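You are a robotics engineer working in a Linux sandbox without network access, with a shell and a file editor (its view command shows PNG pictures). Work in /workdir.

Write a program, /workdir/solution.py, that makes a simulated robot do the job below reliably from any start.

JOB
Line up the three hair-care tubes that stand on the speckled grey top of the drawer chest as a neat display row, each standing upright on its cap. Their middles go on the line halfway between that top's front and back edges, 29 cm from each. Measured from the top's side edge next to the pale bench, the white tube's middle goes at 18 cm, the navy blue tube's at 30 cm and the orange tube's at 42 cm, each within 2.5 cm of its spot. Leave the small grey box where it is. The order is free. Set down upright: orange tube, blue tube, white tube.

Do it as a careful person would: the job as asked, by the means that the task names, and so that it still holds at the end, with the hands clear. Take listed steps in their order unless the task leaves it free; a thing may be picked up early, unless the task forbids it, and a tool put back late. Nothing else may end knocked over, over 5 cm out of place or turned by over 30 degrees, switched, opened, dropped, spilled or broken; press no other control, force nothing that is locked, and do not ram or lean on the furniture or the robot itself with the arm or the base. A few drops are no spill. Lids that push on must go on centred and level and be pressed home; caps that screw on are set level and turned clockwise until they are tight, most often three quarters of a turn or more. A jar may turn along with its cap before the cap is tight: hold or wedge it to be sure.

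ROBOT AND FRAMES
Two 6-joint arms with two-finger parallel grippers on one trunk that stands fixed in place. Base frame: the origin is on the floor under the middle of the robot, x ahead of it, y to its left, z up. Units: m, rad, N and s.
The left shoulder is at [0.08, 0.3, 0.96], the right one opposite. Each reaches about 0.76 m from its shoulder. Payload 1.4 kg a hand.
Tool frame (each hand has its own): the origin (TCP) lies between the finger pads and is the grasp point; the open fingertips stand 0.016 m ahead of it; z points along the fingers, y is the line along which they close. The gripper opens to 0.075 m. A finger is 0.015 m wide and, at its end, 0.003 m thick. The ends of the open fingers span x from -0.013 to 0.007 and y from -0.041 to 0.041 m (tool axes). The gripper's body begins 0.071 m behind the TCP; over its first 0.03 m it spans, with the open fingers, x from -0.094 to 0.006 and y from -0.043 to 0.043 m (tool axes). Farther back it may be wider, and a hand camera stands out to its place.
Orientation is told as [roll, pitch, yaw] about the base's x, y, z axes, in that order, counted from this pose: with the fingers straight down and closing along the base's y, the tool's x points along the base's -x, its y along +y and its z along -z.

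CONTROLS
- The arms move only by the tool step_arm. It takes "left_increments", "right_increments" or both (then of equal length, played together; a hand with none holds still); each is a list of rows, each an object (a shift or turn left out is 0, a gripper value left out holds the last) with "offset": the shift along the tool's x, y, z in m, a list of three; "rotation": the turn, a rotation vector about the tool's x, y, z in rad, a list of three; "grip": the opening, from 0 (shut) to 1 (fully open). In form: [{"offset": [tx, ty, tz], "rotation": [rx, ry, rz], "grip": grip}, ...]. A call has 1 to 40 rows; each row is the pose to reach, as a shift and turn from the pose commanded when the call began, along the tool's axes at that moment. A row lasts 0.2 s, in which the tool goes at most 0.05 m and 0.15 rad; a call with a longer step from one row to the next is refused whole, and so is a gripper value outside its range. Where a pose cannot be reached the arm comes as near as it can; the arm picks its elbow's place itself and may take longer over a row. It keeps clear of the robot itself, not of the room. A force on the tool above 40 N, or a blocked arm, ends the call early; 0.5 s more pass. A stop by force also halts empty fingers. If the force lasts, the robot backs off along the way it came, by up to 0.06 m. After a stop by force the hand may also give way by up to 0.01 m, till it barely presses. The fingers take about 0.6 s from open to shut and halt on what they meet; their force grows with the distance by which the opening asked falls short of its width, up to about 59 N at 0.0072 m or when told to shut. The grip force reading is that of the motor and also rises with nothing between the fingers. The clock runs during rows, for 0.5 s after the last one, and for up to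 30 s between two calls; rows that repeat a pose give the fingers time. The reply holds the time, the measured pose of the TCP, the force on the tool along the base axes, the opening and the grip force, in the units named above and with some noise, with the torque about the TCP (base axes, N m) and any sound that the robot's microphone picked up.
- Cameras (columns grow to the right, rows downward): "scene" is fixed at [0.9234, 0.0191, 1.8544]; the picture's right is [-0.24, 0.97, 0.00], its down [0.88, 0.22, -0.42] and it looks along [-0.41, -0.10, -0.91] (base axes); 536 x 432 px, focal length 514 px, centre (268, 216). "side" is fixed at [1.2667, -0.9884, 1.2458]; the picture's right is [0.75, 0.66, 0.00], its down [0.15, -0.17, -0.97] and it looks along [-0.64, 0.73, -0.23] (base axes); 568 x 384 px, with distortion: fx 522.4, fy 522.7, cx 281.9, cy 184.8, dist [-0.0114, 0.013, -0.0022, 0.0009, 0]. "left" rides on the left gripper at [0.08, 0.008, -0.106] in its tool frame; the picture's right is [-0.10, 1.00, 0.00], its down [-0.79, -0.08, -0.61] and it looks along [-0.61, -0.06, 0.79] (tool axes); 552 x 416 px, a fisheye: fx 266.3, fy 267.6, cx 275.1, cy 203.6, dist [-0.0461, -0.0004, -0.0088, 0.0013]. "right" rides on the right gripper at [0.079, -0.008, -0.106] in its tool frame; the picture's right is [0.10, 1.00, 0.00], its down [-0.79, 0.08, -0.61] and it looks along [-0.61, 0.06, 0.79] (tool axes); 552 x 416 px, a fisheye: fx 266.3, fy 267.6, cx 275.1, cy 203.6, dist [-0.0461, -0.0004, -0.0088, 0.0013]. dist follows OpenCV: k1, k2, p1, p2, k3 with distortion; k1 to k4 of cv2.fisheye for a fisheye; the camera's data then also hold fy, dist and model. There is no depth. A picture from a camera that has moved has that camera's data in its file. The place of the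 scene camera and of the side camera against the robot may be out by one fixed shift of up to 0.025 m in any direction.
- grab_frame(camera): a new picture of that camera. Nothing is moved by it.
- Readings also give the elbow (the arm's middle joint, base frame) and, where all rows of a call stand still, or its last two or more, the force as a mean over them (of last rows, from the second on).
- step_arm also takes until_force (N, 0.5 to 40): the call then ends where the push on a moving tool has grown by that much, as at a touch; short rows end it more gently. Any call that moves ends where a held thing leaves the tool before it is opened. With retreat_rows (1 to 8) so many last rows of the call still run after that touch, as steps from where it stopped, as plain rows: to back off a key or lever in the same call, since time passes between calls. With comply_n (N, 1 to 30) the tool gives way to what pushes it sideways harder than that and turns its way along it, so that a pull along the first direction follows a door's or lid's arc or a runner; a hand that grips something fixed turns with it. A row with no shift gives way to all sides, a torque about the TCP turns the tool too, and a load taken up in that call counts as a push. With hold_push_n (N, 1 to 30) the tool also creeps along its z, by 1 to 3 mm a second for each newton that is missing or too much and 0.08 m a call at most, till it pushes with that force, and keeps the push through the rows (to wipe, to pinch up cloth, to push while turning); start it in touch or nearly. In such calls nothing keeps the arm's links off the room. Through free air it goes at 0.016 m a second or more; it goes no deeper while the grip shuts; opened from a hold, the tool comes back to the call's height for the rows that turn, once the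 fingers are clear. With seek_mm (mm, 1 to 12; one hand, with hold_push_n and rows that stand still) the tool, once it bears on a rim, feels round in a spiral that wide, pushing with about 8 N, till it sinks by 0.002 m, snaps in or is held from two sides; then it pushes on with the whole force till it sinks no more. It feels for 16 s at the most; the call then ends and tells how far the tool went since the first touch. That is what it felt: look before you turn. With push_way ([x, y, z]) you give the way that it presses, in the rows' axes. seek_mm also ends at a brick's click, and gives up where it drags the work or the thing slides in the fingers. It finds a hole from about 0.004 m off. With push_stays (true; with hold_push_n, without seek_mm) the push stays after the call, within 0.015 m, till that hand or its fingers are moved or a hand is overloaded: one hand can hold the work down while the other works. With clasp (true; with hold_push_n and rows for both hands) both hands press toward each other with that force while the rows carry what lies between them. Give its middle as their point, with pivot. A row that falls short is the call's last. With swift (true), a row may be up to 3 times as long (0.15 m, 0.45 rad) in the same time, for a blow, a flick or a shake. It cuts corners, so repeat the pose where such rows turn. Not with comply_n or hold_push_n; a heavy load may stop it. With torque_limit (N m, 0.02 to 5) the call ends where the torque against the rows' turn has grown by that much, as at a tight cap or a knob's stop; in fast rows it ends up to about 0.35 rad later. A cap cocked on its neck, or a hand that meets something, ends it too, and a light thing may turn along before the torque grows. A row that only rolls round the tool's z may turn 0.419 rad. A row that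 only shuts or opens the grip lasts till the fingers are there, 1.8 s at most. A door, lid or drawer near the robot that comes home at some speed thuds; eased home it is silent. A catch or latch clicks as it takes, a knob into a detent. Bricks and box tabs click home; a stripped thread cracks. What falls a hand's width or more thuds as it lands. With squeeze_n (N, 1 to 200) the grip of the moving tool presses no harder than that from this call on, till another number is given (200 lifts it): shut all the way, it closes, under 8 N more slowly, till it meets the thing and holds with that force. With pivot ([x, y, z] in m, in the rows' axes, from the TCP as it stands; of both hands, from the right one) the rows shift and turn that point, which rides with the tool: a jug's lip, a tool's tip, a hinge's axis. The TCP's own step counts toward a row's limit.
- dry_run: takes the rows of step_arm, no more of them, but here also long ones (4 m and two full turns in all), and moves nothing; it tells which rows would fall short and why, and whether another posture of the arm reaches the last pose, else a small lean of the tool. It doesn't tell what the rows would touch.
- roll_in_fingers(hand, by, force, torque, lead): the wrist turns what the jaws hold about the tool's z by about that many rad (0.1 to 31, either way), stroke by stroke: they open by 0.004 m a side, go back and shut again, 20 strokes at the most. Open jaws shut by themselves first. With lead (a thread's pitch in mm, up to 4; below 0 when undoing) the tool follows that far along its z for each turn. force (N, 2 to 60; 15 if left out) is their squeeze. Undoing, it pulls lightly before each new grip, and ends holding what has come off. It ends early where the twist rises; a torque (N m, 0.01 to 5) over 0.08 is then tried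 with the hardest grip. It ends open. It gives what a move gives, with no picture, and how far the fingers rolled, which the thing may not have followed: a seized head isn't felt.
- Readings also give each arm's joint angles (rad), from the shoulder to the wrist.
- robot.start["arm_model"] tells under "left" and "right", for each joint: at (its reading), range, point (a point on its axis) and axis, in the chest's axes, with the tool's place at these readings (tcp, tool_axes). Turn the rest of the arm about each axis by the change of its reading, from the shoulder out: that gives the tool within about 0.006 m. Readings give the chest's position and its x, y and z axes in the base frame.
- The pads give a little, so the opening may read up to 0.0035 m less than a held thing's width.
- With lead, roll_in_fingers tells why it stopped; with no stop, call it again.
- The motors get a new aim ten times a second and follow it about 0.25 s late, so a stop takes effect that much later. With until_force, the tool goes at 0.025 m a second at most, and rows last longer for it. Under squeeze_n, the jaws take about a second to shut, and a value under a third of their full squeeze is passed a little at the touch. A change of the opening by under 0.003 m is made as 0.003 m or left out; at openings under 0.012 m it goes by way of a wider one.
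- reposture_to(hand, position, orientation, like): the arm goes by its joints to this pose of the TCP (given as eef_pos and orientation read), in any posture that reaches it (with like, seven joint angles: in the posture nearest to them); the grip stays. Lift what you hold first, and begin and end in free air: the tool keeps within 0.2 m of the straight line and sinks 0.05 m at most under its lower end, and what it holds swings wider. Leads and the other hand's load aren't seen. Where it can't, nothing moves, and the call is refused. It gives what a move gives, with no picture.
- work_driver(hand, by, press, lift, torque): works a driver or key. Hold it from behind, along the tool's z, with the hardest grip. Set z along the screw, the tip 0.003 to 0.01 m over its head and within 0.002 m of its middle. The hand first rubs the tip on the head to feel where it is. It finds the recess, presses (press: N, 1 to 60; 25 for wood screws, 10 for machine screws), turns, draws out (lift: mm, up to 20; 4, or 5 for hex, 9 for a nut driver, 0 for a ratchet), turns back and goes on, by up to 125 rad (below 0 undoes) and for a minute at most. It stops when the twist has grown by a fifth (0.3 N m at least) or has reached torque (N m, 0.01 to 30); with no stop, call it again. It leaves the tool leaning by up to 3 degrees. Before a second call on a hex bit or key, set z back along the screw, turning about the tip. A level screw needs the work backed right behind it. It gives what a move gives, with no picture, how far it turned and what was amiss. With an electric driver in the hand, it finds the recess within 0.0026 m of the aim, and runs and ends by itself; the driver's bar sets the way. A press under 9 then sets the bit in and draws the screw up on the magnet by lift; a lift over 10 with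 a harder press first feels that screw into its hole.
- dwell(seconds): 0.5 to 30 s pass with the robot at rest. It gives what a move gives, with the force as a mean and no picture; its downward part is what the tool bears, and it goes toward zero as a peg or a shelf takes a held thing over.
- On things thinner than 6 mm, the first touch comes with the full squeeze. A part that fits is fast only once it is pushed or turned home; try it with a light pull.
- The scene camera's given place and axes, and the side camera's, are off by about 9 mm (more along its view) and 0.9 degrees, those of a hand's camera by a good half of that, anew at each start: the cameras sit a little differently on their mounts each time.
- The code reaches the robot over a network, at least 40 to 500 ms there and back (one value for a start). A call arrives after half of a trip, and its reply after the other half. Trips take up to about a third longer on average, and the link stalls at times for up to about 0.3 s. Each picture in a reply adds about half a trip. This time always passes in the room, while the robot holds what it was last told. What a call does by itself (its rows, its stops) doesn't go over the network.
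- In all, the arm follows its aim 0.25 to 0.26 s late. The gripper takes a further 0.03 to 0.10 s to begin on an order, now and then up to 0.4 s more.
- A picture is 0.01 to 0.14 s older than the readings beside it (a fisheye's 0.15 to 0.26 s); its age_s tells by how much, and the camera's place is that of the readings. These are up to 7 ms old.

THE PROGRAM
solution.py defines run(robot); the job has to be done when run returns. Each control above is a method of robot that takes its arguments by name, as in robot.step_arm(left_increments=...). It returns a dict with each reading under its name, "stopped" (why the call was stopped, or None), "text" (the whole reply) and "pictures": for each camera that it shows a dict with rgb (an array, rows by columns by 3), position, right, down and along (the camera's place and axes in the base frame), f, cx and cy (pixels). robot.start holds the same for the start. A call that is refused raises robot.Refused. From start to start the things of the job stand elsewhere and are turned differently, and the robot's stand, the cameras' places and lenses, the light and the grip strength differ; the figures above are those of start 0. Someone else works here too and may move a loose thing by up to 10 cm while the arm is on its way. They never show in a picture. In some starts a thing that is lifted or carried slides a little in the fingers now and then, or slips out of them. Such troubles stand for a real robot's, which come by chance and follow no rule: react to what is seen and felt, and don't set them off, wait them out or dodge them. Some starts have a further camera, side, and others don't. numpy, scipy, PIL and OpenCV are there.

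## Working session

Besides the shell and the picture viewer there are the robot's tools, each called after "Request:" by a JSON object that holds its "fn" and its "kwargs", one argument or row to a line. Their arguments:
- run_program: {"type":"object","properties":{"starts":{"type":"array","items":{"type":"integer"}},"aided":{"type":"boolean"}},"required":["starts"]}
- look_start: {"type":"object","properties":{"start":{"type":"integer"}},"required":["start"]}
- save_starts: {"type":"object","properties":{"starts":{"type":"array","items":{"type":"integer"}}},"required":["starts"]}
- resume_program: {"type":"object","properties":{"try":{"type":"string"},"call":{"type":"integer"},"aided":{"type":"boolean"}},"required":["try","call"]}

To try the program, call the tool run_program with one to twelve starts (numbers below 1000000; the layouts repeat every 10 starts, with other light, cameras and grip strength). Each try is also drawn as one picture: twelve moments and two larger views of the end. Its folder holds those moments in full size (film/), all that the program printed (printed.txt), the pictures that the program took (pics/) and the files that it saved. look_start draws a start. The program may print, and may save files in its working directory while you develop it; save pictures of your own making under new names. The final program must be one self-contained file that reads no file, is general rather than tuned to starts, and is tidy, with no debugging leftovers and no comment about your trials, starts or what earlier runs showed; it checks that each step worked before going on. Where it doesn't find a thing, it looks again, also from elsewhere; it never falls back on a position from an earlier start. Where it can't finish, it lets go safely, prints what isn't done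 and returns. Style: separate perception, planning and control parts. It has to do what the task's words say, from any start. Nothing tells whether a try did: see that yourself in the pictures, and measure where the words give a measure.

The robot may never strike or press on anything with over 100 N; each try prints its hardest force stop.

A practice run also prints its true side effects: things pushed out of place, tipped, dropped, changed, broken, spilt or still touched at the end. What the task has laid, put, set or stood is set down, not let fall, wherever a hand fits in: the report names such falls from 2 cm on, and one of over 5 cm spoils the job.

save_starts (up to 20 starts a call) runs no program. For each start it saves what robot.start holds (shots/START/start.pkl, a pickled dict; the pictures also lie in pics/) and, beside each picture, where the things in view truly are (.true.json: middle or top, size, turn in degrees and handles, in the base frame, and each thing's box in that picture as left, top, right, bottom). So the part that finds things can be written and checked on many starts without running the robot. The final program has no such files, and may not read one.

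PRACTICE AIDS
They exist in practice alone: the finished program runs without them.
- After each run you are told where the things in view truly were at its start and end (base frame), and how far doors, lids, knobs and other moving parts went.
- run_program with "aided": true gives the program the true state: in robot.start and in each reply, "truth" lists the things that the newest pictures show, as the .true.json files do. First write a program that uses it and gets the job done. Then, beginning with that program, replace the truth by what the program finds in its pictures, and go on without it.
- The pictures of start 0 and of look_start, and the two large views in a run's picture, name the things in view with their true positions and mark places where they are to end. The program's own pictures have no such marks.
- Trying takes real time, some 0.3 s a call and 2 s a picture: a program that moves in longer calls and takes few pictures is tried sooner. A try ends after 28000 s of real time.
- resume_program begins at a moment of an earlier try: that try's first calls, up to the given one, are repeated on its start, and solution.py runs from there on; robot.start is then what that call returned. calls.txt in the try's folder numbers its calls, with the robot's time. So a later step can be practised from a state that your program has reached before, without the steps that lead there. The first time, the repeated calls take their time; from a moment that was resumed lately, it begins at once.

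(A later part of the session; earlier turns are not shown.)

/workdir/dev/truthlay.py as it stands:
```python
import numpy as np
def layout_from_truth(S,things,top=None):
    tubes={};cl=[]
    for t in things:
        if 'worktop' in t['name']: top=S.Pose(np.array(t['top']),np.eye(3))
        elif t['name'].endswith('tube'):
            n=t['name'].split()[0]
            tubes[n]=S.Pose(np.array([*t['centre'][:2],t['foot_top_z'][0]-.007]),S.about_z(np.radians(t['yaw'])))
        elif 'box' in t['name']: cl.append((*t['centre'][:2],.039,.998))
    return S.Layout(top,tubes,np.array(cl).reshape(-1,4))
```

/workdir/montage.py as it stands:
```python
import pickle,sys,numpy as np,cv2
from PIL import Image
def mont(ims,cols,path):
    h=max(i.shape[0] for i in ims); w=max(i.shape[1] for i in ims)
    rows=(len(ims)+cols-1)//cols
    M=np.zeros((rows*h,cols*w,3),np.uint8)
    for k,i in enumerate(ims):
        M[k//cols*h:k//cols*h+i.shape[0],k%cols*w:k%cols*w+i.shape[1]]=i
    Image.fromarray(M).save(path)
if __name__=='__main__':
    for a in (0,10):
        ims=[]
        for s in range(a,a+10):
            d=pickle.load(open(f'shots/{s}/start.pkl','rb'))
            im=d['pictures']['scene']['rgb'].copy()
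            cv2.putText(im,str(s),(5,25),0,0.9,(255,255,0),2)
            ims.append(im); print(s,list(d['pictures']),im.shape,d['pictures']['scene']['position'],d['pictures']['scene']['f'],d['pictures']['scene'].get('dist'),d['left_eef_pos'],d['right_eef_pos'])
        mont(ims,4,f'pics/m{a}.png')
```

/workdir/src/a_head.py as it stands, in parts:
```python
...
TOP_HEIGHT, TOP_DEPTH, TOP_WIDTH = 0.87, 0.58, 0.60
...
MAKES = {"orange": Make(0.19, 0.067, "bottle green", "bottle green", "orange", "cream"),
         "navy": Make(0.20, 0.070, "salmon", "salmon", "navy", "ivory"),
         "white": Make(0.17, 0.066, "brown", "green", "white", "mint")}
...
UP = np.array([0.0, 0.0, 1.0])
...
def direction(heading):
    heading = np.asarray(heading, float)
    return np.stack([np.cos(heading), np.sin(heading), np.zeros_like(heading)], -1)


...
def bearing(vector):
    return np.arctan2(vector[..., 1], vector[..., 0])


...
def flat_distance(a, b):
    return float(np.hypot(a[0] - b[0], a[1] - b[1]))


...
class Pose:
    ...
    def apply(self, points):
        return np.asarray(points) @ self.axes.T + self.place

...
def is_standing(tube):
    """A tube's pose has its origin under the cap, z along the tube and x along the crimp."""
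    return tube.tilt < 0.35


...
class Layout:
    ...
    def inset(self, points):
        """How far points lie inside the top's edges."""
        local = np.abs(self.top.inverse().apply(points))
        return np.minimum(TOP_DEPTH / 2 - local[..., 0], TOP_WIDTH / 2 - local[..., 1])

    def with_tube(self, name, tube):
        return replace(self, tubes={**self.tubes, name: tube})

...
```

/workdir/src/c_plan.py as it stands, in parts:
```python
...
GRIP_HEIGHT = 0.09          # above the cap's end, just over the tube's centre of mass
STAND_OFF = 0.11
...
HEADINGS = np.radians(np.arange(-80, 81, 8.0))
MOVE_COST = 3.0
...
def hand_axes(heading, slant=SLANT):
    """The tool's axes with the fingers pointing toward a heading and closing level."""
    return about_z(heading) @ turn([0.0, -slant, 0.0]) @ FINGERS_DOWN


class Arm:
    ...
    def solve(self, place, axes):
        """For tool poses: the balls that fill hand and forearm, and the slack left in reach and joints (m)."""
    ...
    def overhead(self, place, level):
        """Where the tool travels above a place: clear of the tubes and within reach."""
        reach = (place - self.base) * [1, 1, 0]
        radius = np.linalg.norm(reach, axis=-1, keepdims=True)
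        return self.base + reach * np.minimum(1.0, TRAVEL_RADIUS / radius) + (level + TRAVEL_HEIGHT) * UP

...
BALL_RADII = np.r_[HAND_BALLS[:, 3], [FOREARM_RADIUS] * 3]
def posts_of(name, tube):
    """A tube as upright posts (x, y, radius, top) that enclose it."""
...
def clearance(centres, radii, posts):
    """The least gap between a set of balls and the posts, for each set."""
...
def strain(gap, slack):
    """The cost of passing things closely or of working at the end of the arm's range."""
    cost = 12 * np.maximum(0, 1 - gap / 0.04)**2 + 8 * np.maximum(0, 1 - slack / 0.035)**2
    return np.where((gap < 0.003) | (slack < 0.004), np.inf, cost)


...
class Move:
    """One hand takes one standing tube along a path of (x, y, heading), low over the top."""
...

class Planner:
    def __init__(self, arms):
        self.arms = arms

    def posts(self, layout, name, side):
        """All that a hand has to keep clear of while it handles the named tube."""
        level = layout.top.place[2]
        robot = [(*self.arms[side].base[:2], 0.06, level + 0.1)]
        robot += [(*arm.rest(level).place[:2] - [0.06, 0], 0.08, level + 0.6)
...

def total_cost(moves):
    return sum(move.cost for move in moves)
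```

View /workdir/pics/a.png

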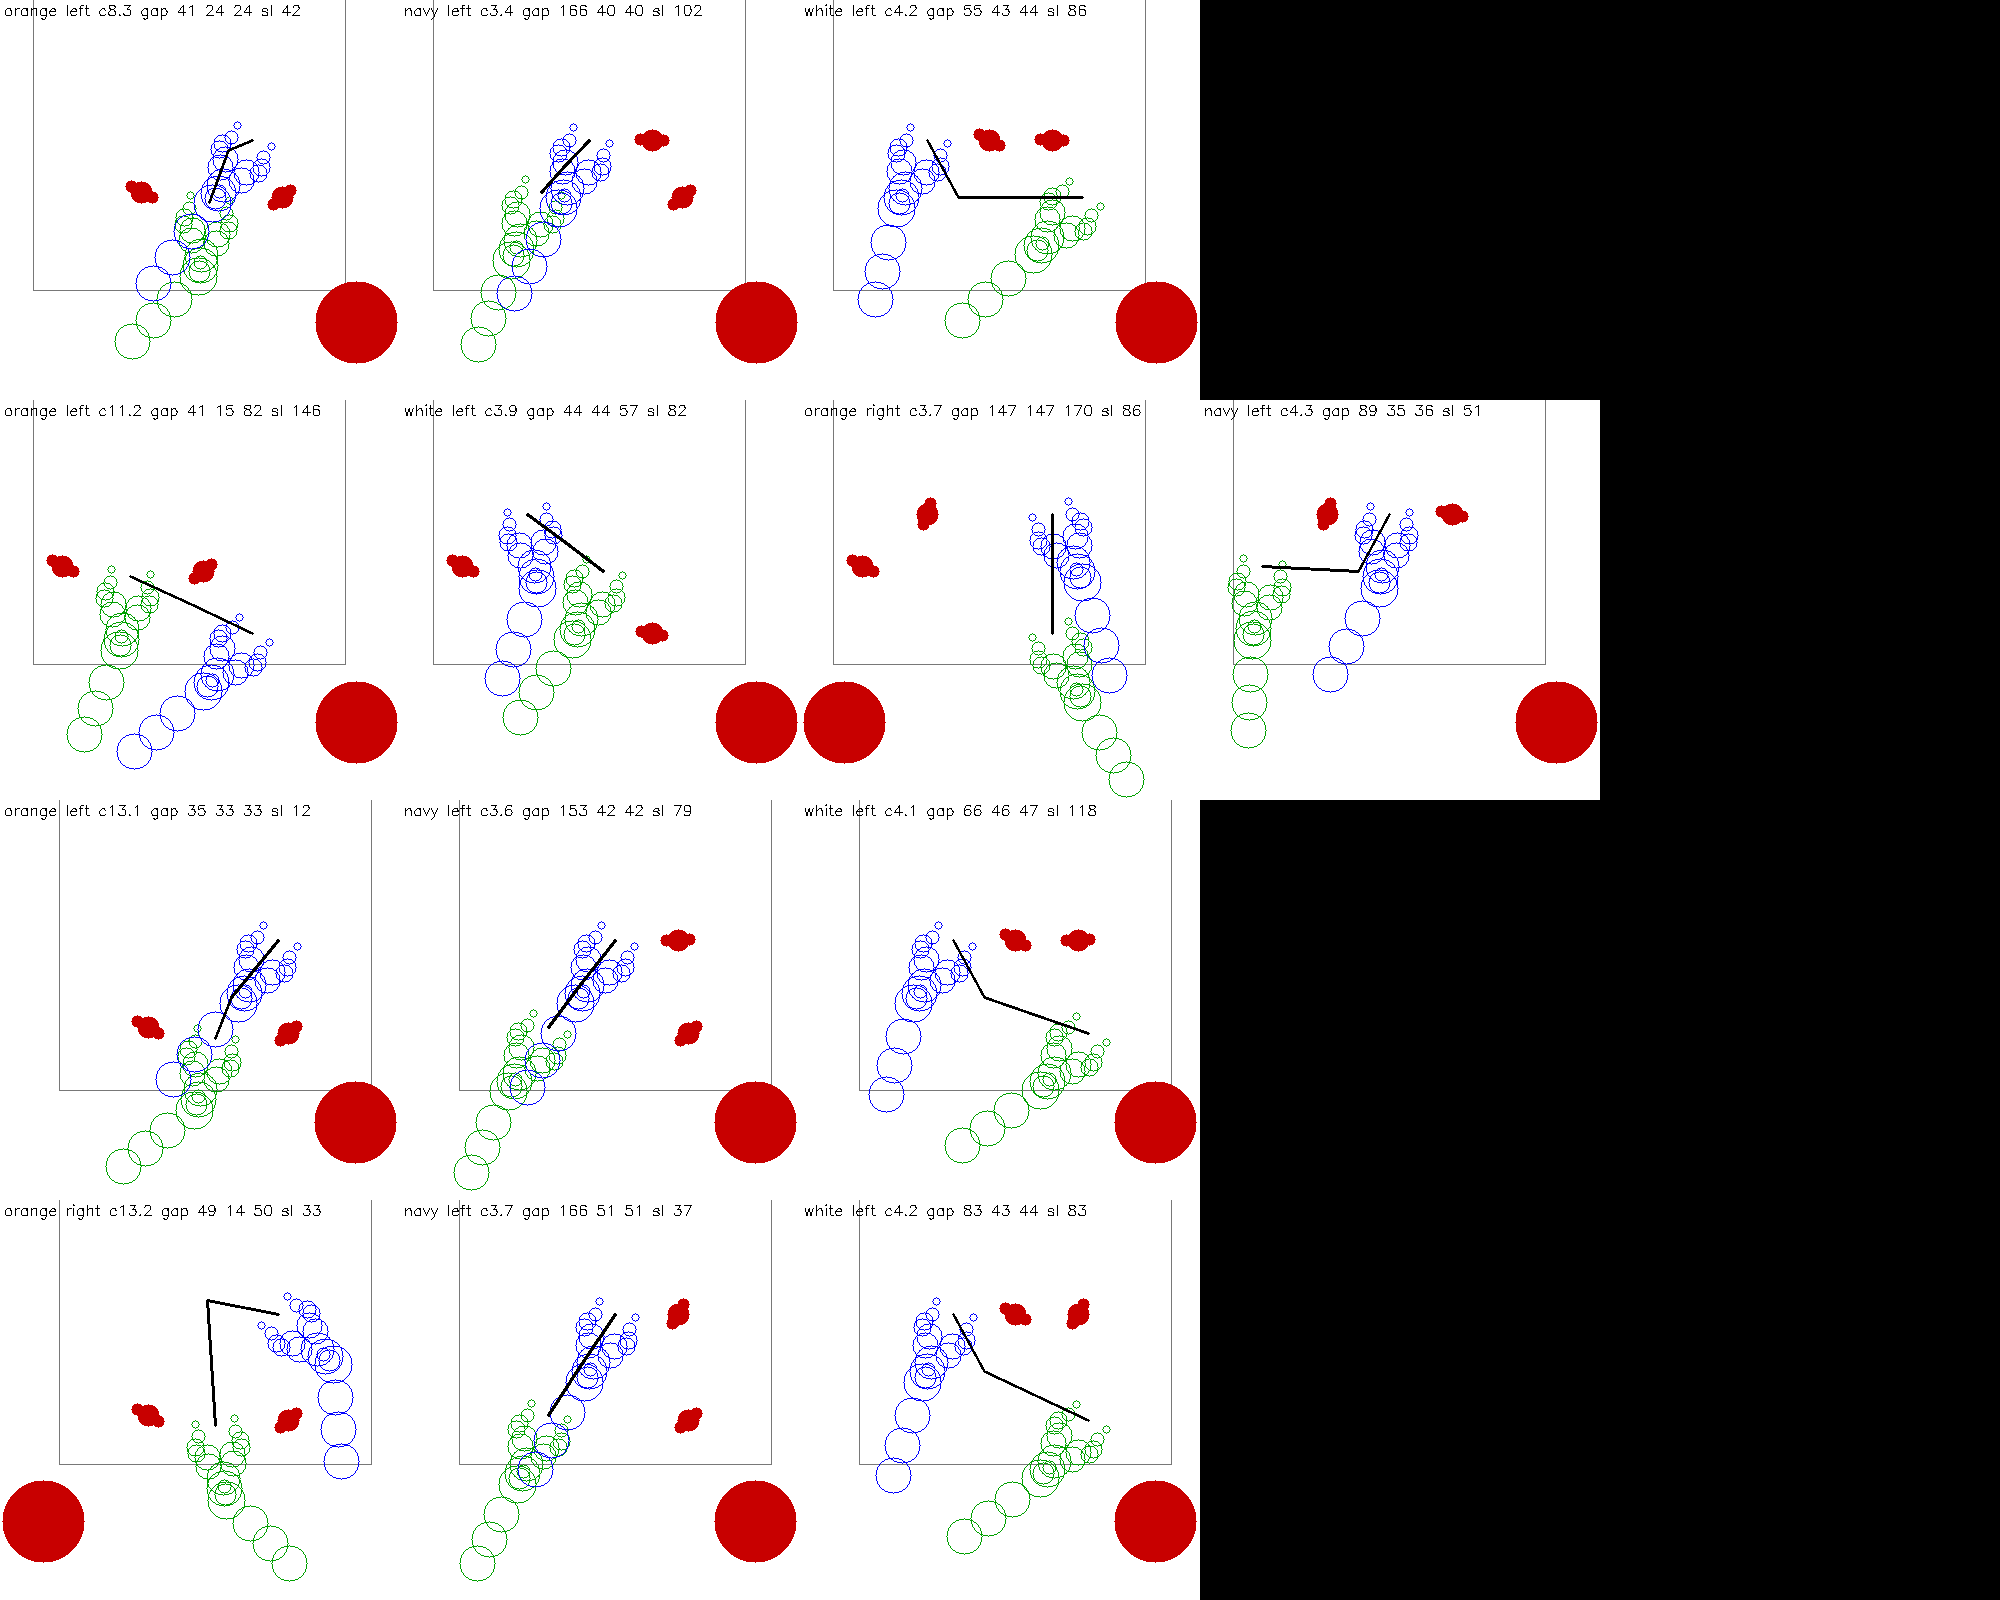

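```bash
cd /workdir; python3 - <<'E'
s=open('src/c_plan.py').read()
i=s.index('class Planner:')
s=s[:i]+'''def total_cost(moves):
    return sum(move.cost for move in moves)


def outcome(layout, moves):
    for move in moves:
        layout = move.outcome(layout)
    return layout


def open_places(layout, spacing):
    """A grid of places well inside the top, from the robot's edge to just beyond the row."""
    grid = np.mgrid[-TOP_DEPTH / 2 + 0.065:0.05:spacing, -TOP_WIDTH / 2 + 0.06:TOP_WIDTH / 2 - 0.055:spacing]
    places = np.c_[grid.reshape(2, -1).T, np.zeros(grid[0].size)]
    facing = 1 if layout.top.axes[0, 0] > 0 else -1
    return layout.top.apply(places * [facing, 1, 1])


class Planner:
    def __init__(self, arms):
        self.arms = arms

    def posts(self, layout, name, side):
        """All that a hand has to keep clear of while it handles the named tube."""
        level = layout.top.place[2]
        robot = [(*self.arms[side].base[:2], 0.06, level + 0.1)]
        robot += [(*arm.rest(level).place[:2] - [0.06, 0], 0.08, level + 0.6)
                  for other, arm in self.arms.items() if other != side]
        tubes = [posts_of(other, tube) for other, tube in layout.tubes.items() if other != name]
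        return np.vstack([robot, layout.clutter, *tubes])

    def lane(self, side, foot, headings):
        """Balls and slack on the way between a grip, its stand-off and the travel height, per heading."""
        arm = self.arms[side]
        grip = foot + GRIP_HEIGHT * UP
        stand_off = grip - STAND_OFF * direction(headings)
        above = arm.overhead(stand_off, foot[2])
        places = np.concatenate([np.linspace(grip, stand_off, 5), np.linspace(stand_off, above, 4)[1:]])
        return arm.solve(places, hand_axes(headings))

    def best_lanes(self, side, foot, posts):
        balls, slack = self.lane(side, foot, HEADINGS)
        askew = HEADINGS - bearing(foot - self.arms[side].base)
        costs = strain(clearance(balls, BALL_RADII, posts).min(0), slack.min(0)) + askew**2
        order = [k for k in np.argsort(costs)[:3] if np.isfinite(costs[k])]
        return HEADINGS[order], costs[order]

    def sweep(self, side, level, start, end):
        """The tube's foot, the arm's balls and its slack along straight legs between (x, y, heading)s."""
        way = np.linspace(start, end, 10)
        feet = way * [1, 1, 0] + level * UP
        return (feet, *self.arms[side].solve(feet + GRIP_HEIGHT * UP, hand_axes(way[..., 2])))

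    def legs(self, side, foot, lanes, corners, posts):
        """For each corner, the best of the lanes at a place to start or end a straight leg with, and its cost."""
        headings, costs = lanes
        ends = np.c_[np.tile(foot[:2], (len(headings), 1)), headings][:, None]
        feet, balls, slack = self.sweep(side, foot[2], ends, corners)
        gap = np.minimum(clearance(balls, BALL_RADII, posts), clearance(feet[..., None, :], 0.03, posts))
        way = corners - ends
        costs = (costs[:, None] + strain(gap.min(0), slack.min(0)) / 2
                 + 3 * np.linalg.norm(way[..., :2], axis=-1) + 0.3 * np.abs(way[..., 2]))
        return ends[costs.argmin(0), 0], costs.min(0)

    def carry(self, layout, name, side, end, grip_heading=None):
        """The cheapest move of a tube to a place with one hand, straight or round one corner; None if it has none."""
        start = np.r_[layout.tubes[name].place[:2], end[2]]
        posts = self.posts(layout, name, side)
        takes = self.best_lanes(side, start, posts) if grip_heading is None else (np.array([grip_heading]), np.zeros(1))
        leaves = self.best_lanes(side, end, posts)
        if not len(takes[0]) or not len(leaves[0]):
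            return None
        best = None
        for places in (start + end)[None] / 2, open_places(layout, 0.05):
            radial = bearing(places - self.arms[side].base)
            corners = np.vstack([np.c_[places[:, :2], radial + askew] for askew in np.radians([-32, -16, 0, 16, 32])])
            firsts, first_costs = self.legs(side, start, takes, corners, posts)
            lasts, last_costs = self.legs(side, end, leaves, corners, posts)
            costs = MOVE_COST + first_costs + last_costs
            k = int(costs.argmin())
            if costs[k] < (best.cost if best else np.inf):
                best = Move(name, side, np.array([firsts[k], corners[k], lasts[k]]), float(costs[k]))
            if best and best.cost < MOVE_COST + takes[1][0] + leaves[1][0] + 3 * flat_distance(start, end) + 0.4:
                break
        return best

    def move_to(self, layout, name, end):
        moves = [self.carry(layout, name, side, end) for side in self.arms]
        return min(filter(None, moves), key=lambda move: move.cost, default=None)

    def in_order(self, layout, names, known):
        """Straight to their spots: as many of the named tubes as can go there, in the cheapest order."""
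        plans = [[]]
        for name in names:
            key = (name, frozenset(names))
            if key not in known:
                known[key] = self.move_to(layout, name, layout.spot(name))
            if known[key]:
                rest = [other for other in names if other != name]
                plans.append([known[key]] + self.in_order(known[key].outcome(layout), rest, known))
        return min(plans, key=lambda moves: (-len(moves), total_cost(moves)))

    def swept_balls(self, moves, level):
        """Centres and radii of all that the hand and its tube pass through in these moves."""
        parts = [np.zeros((0, 4))]
        for move in moves:
            feet, balls, _ = self.sweep(move.side, level, move.path[:-1], move.path[1:])
            lanes = [self.lane(move.side, np.r_[x, y, level], np.array([heading]))[0] for x, y, heading in move.path[::2]]
            for centres, radii in [(feet, 0.035)] + [(group, BALL_RADII) for group in (balls, *lanes)]:
                parts.append(np.c_[centres.reshape(-1, 3), np.broadcast_to(radii, centres.shape[:-1]).ravel()])
        swept = np.vstack(parts)
        return swept[:, :3], swept[:, 3]

    def with_parking(self, layout, names, parked):
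        """Plans that park one tube out of the way, bring the others to their spots, and the parked one last."""
        level = layout.top.place[2]
        without = replace(layout, tubes={name: tube for name, tube in layout.tubes.items() if name != parked})
        between = self.in_order(without, [name for name in names if name != parked], {})
        centres, radii = self.swept_balls(between, level)
        after = outcome(without, between)
        tube, spot = layout.tubes[parked], layout.spot(parked)
        options = []
        for place in open_places(layout, 0.05):
            gap = clearance(centres, radii, [(*place[:2], 0.033, level + MAKES[parked].length)]) if between else np.inf
            lanes = [min((cost for side in self.arms
                          for cost in self.best_lanes(side, place, self.posts(state, parked, side))[1]), default=np.inf)
                     for state in (layout, after)]
            near_edge = 40 * max(0.0, 0.1 - layout.inset(place))
            extra = float(strain(gap, np.inf)) + near_edge
            detour = flat_distance(tube.place, place) + flat_distance(place, spot)
            if np.isfinite(extra + sum(lanes)) and flat_distance(tube.place, place) > 0.04:
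                options.append((extra + sum(lanes) + 3 * detour, extra, place))
        for _, extra, place in sorted(options, key=lambda option: option[0])[:8]:
            aside = self.move_to(layout, parked, place)
            back = aside and self.move_to(after.with_tube(parked, aside.outcome(layout).tubes[parked]), parked, spot)
            if back:
                yield [replace(aside, cost=aside.cost + extra), *between, back]

    def next_move(self, layout, names):
        """The first move of the best plan for the named standing tubes, or None."""
        def rank(moves):
            return len(set(names) - {move.name for move in moves}), total_cost(moves)

        plans = [self.in_order(layout, names, {})]
        if rank(plans[0]) > (0, (len(names) + 1) * (MOVE_COST + 1)):
            for parked, tube in layout.tubes.items():
                if is_standing(tube):
                    plans.extend(self.with_parking(layout, names, parked))
        moves = min(plans, key=rank)
        return moves[0] if moves else None

'''
open('src/c_plan.py','w').write(s)
E
cat src/a_head.py src/c_plan.py > dev/core.py; python3 dev/plotplan.py 0 2 3 6 7
```

```text
0 orange left 7.3 0.7
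0 navy left 3.4 0.3
0 white left 4.2 0.2
2 orange right 4.3 2.5
2 white left 3.9 0.7
2 orange right 3.6 0.2
2 navy left 4.3 0.1
3 orange right 10.4 6.2
3 navy left 3.7 0.5
3 white left 4.1 0.2
6 orange right 10.9 3.7
6 navy left 3.7 0.4
6 white left 4.1 0.2
7 orange left 4.3 4.0
7 white left 3.9 1.1
7 navy left 4.2 0.4
7 orange right 3.6 0.1
```

View /workdir/pics/a.png

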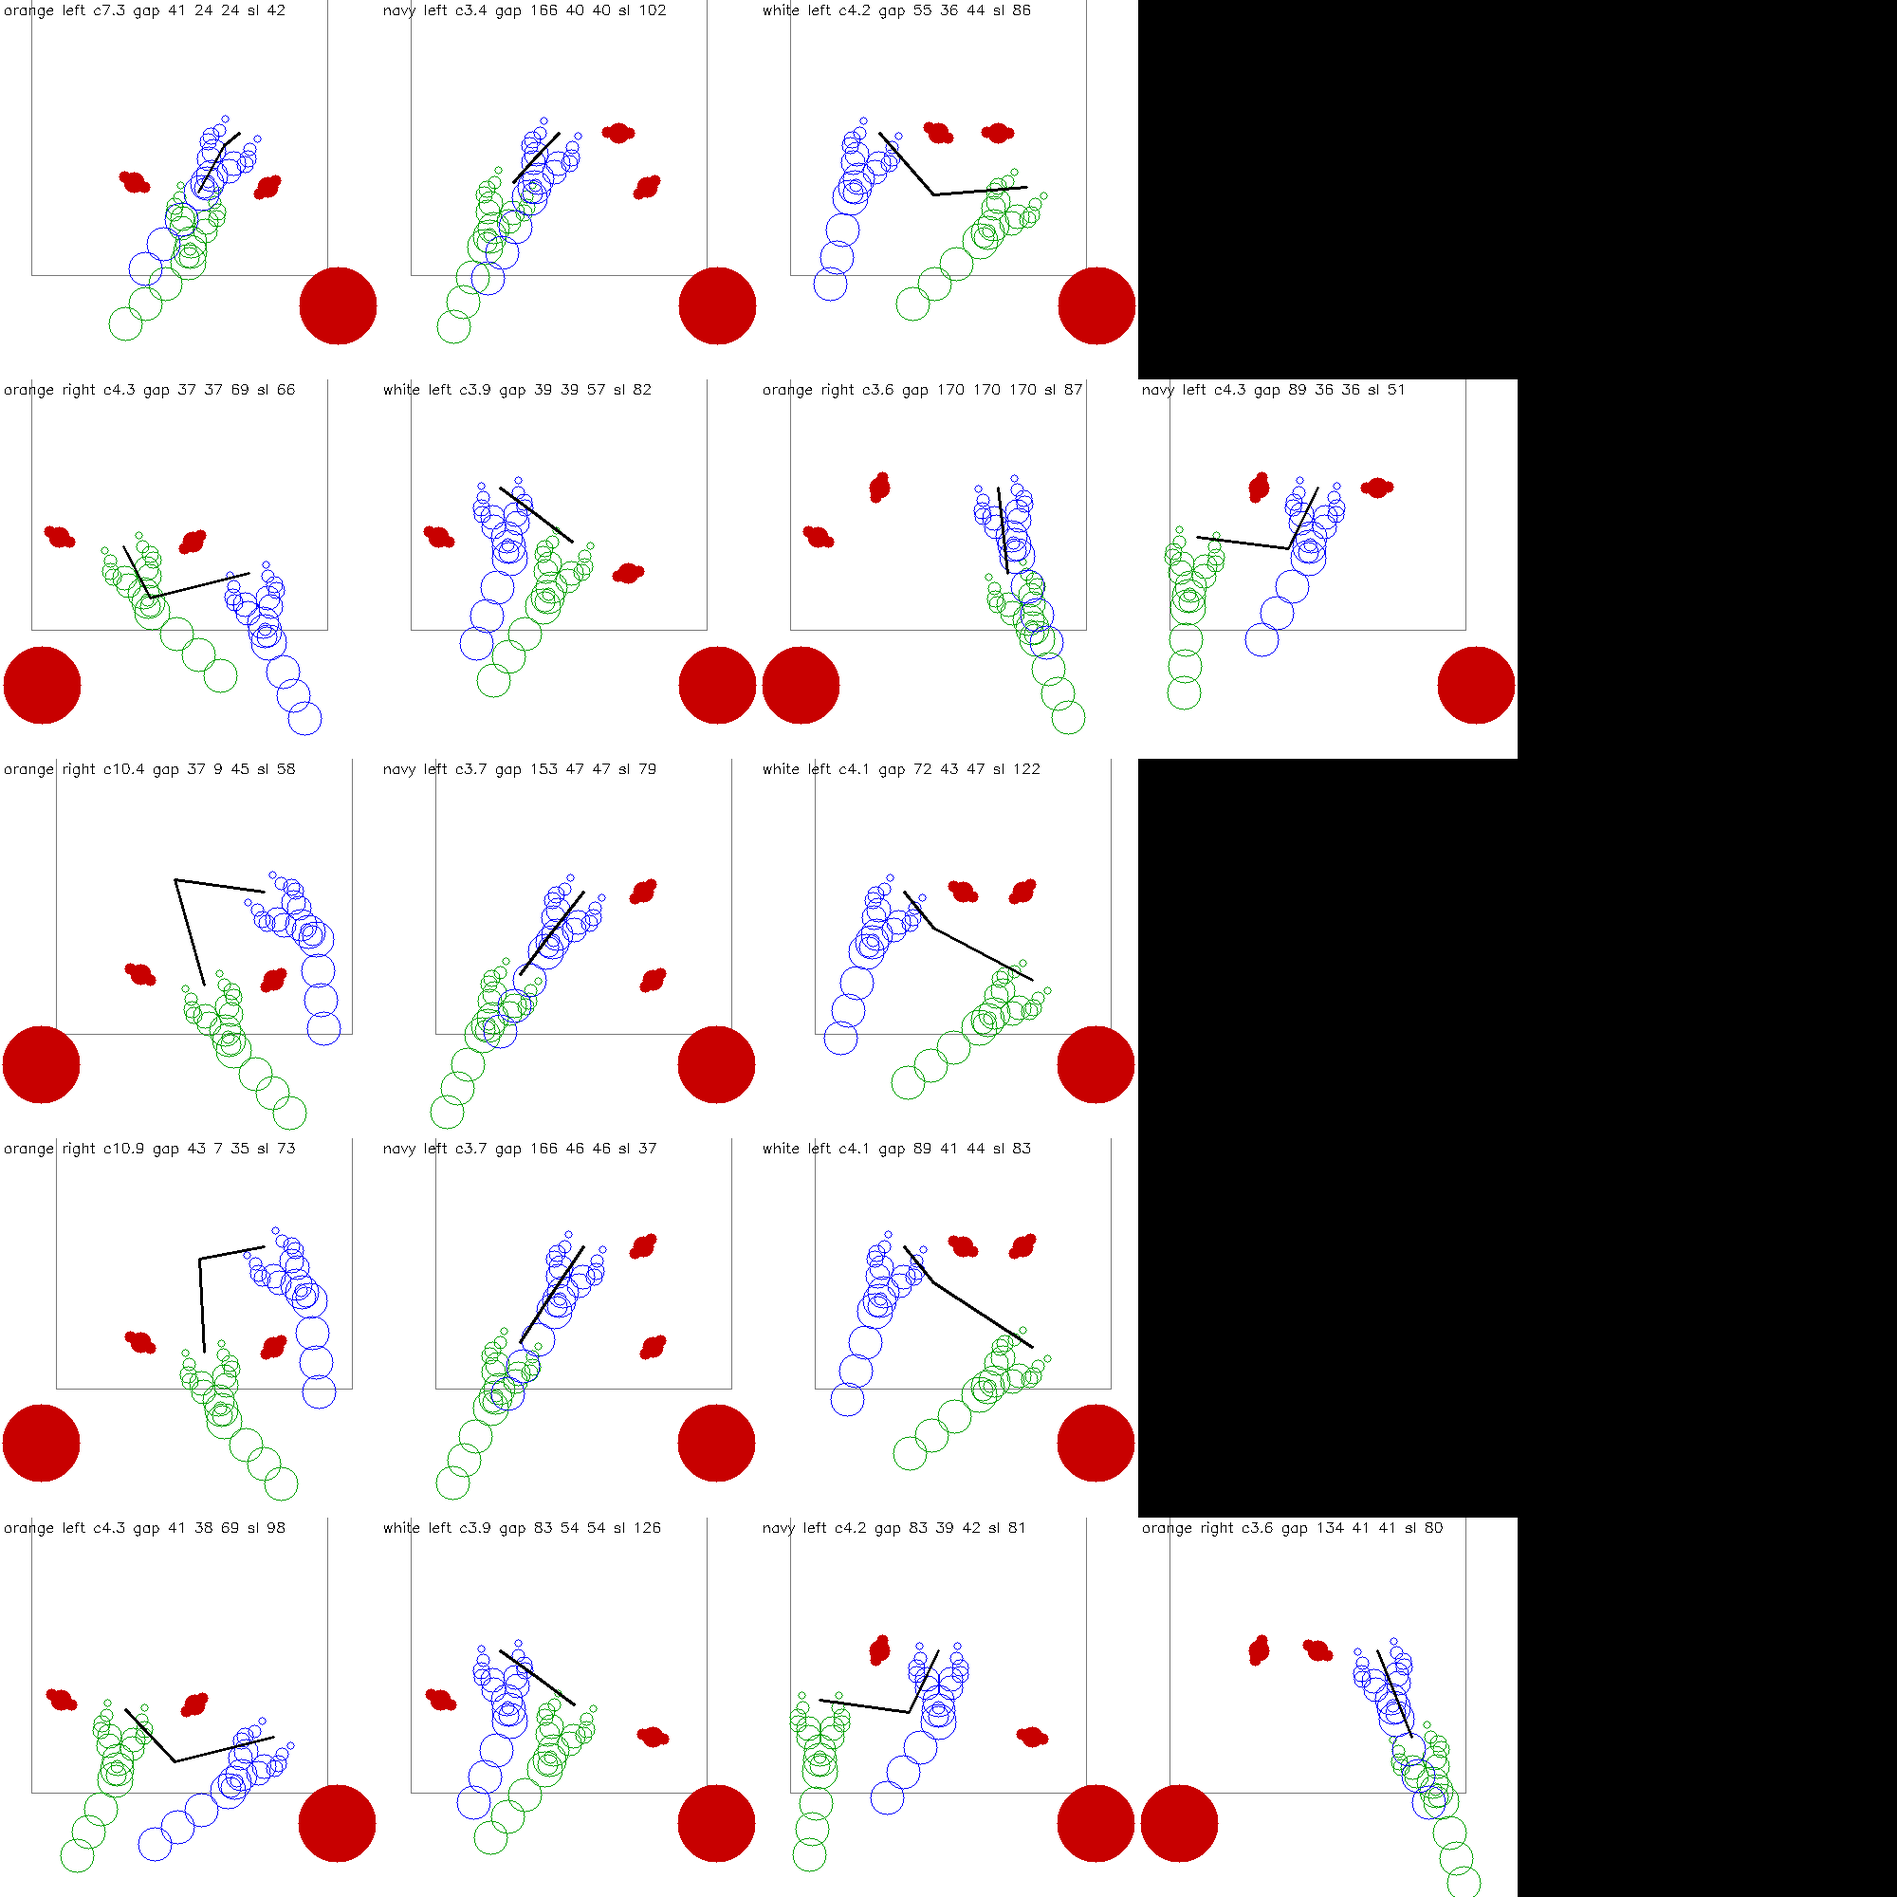

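```bash
cd /workdir && ls -la . src dev runs && cat src/a_head.py
```

```text
.:
total 40
drwxr-xr-x  8 agent agent 4096 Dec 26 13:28 .
drwxr-xr-x 22 root  root  4096 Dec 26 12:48 ..
drwxr-xr-x  3 agent agent 4096 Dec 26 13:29 dev
-rw-r--r--  1 agent agent  868 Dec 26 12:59 montage.py
drwxr-xr-x  2 agent agent 4096 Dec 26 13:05 pics
drwxr-xr-x  6 agent agent 4096 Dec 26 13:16 runs
drwxr-xr-x 22 agent agent 4096 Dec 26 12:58 shots
-rw-r--r--  1 agent agent 2479 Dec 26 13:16 solution.py
drwxr-xr-x  2 agent agent 4096 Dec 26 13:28 src
drwxr-xr-x  3 agent agent 4096 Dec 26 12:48 start0

dev:
total 48
drwxr-xr-x 3 agent agent  4096 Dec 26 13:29 .
drwxr-xr-x 8 agent agent  4096 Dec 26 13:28 ..
drwxr-xr-x 2 agent agent  4096 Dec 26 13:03 __pycache__
-rw-r--r-- 1 agent agent   767 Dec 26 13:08 cam.py
-rw-r--r-- 1 agent agent 19728 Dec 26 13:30 core.py
-rw-r--r-- 1 agent agent  1483 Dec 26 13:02 kin.py
-rw-r--r-- 1 agent agent  1881 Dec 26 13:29 plotplan.py
-rw-r--r-- 1 agent agent   498 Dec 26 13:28 truthlay.py

runs:
total 24
drwxr-xr-x 6 agent agent 4096 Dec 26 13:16 .
drwxr-xr-x 8 agent agent 4096 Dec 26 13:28 ..
drwxr-xr-x 3 agent agent 4096 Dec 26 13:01 002_start9
drwxr-xr-x 4 agent agent 4096 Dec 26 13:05 003_start0
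drwxr-xr-x 4 agent agent 4096 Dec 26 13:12 004_start1
drwxr-xr-x 4 agent agent 4096 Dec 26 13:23 005_start7

src:
total 32
drwxr-xr-x 2 agent agent  4096 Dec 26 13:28 .
drwxr-xr-x 8 agent agent  4096 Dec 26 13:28 ..
-rw-r--r-- 1 agent agent  4601 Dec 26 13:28 a_head.py
-rw-r--r-- 1 agent agent 15127 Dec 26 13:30 c_plan.py
"""Line up the three hair-care tubes on the drawer chest's top.

Perception fits models of the top and of the tubes to the pictures, planning picks the order, the hand and
a clear way for each move, and control carries the moves out and checks them.
"""
import itertools
from dataclasses import dataclass, replace

import cv2
import numpy as np
from scipy.spatial.transform import Rotation

# ----------------------------------------------------------------------------------------------------------
# The job and its things (m, rad, N)
# ----------------------------------------------------------------------------------------------------------

TOP_HEIGHT, TOP_DEPTH, TOP_WIDTH = 0.87, 0.58, 0.60
SPOT_FROM_BENCH_EDGE = {"orange": 0.42, "navy": 0.30, "white": 0.18}
TOLERANCE = 0.025
CAP_RADIUS = 0.0225


@dataclass(frozen=True)
class Make:
    """A tube's size, and the colours of its parts."""
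    length: float
    crimp: float
    cap: str
    band: str
    body: str
    label: str


MAKES = {"orange": Make(0.19, 0.067, "bottle green", "bottle green", "orange", "cream"),
         "navy": Make(0.20, 0.070, "salmon", "salmon", "navy", "ivory"),
         "white": Make(0.17, 0.066, "brown", "green", "white", "mint")}

# ----------------------------------------------------------------------------------------------------------
# Geometry
# ----------------------------------------------------------------------------------------------------------

UP = np.array([0.0, 0.0, 1.0])
FINGERS_DOWN = np.diag([-1.0, 1.0, -1.0])


def turn(vector):
    """Rotation matrices for rotation vectors of any leading shape."""
    vector = np.asarray(vector, float)
    return Rotation.from_rotvec(vector.reshape(-1, 3)).as_matrix().reshape(vector.shape + (3,))


def turn_vector(matrix):
    return Rotation.from_matrix(matrix).as_rotvec()


def about_z(angle):
    return turn(np.asarray(angle, float)[..., None] * UP)


def direction(heading):
    heading = np.asarray(heading, float)
    return np.stack([np.cos(heading), np.sin(heading), np.zeros_like(heading)], -1)


def unit(vector):
    return vector / np.maximum(np.linalg.norm(vector, axis=-1, keepdims=True), 1e-12)


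def bearing(vector):
    return np.arctan2(vector[..., 1], vector[..., 0])


def swing(start, end):
    """The shortest turn from one unit vector to another, as a rotation vector."""
    axis = np.cross(start, end)
    return unit(axis) * np.arctan2(np.linalg.norm(axis), start @ end)


def flat_distance(a, b):
    return float(np.hypot(a[0] - b[0], a[1] - b[1]))


@dataclass(frozen=True)
class Pose:
    """A place, and axes as the columns of a matrix."""
    place: np.ndarray
    axes: np.ndarray

    def __matmul__(self, other):
        return Pose(self.place + self.axes @ other.place, self.axes @ other.axes)

    def inverse(self):
        return Pose(-self.axes.T @ self.place, self.axes.T)

    def shifted(self, shift):
        return Pose(self.place + shift, self.axes)

    def apply(self, points):
        return np.asarray(points) @ self.axes.T + self.place

    def toward(self, other, part):
        return Pose(self.place + part * (other.place - self.place),
                    turn(part * turn_vector(other.axes @ self.axes.T)) @ self.axes)

    @property
    def tilt(self):
        return float(np.arccos(np.clip(self.axes[2, 2], -1, 1)))


def is_standing(tube):
    """A tube's pose has its origin under the cap, z along the tube and x along the crimp."""
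    return tube.tilt < 0.35


@dataclass(frozen=True)
class Layout:
    """The top (y toward the pale bench), the tubes by name, and other things as posts (x, y, radius, top)."""
    top: Pose
    tubes: dict
    clutter: np.ndarray

    def spot(self, name):
        return self.top.apply([0.0, TOP_WIDTH / 2 - SPOT_FROM_BENCH_EDGE[name], 0.0])

    def miss(self, name):
        """How far a tube is from its spot; infinite unless it is seen standing."""
        tube = self.tubes.get(name)
        return flat_distance(tube.place, self.spot(name)) if tube and is_standing(tube) else np.inf

    def inset(self, points):
        """How far points lie inside the top's edges."""
        local = np.abs(self.top.inverse().apply(points))
        return np.minimum(TOP_DEPTH / 2 - local[..., 0], TOP_WIDTH / 2 - local[..., 1])

    def with_tube(self, name, tube):
        return replace(self, tubes={**self.tubes, name: tube})

    def shifted(self, shift):
        return Layout(self.top.shifted(shift), {name: tube.shifted(shift) for name, tube in self.tubes.items()},
                      self.clutter + [shift[0], shift[1], 0.0, shift[2]])
```

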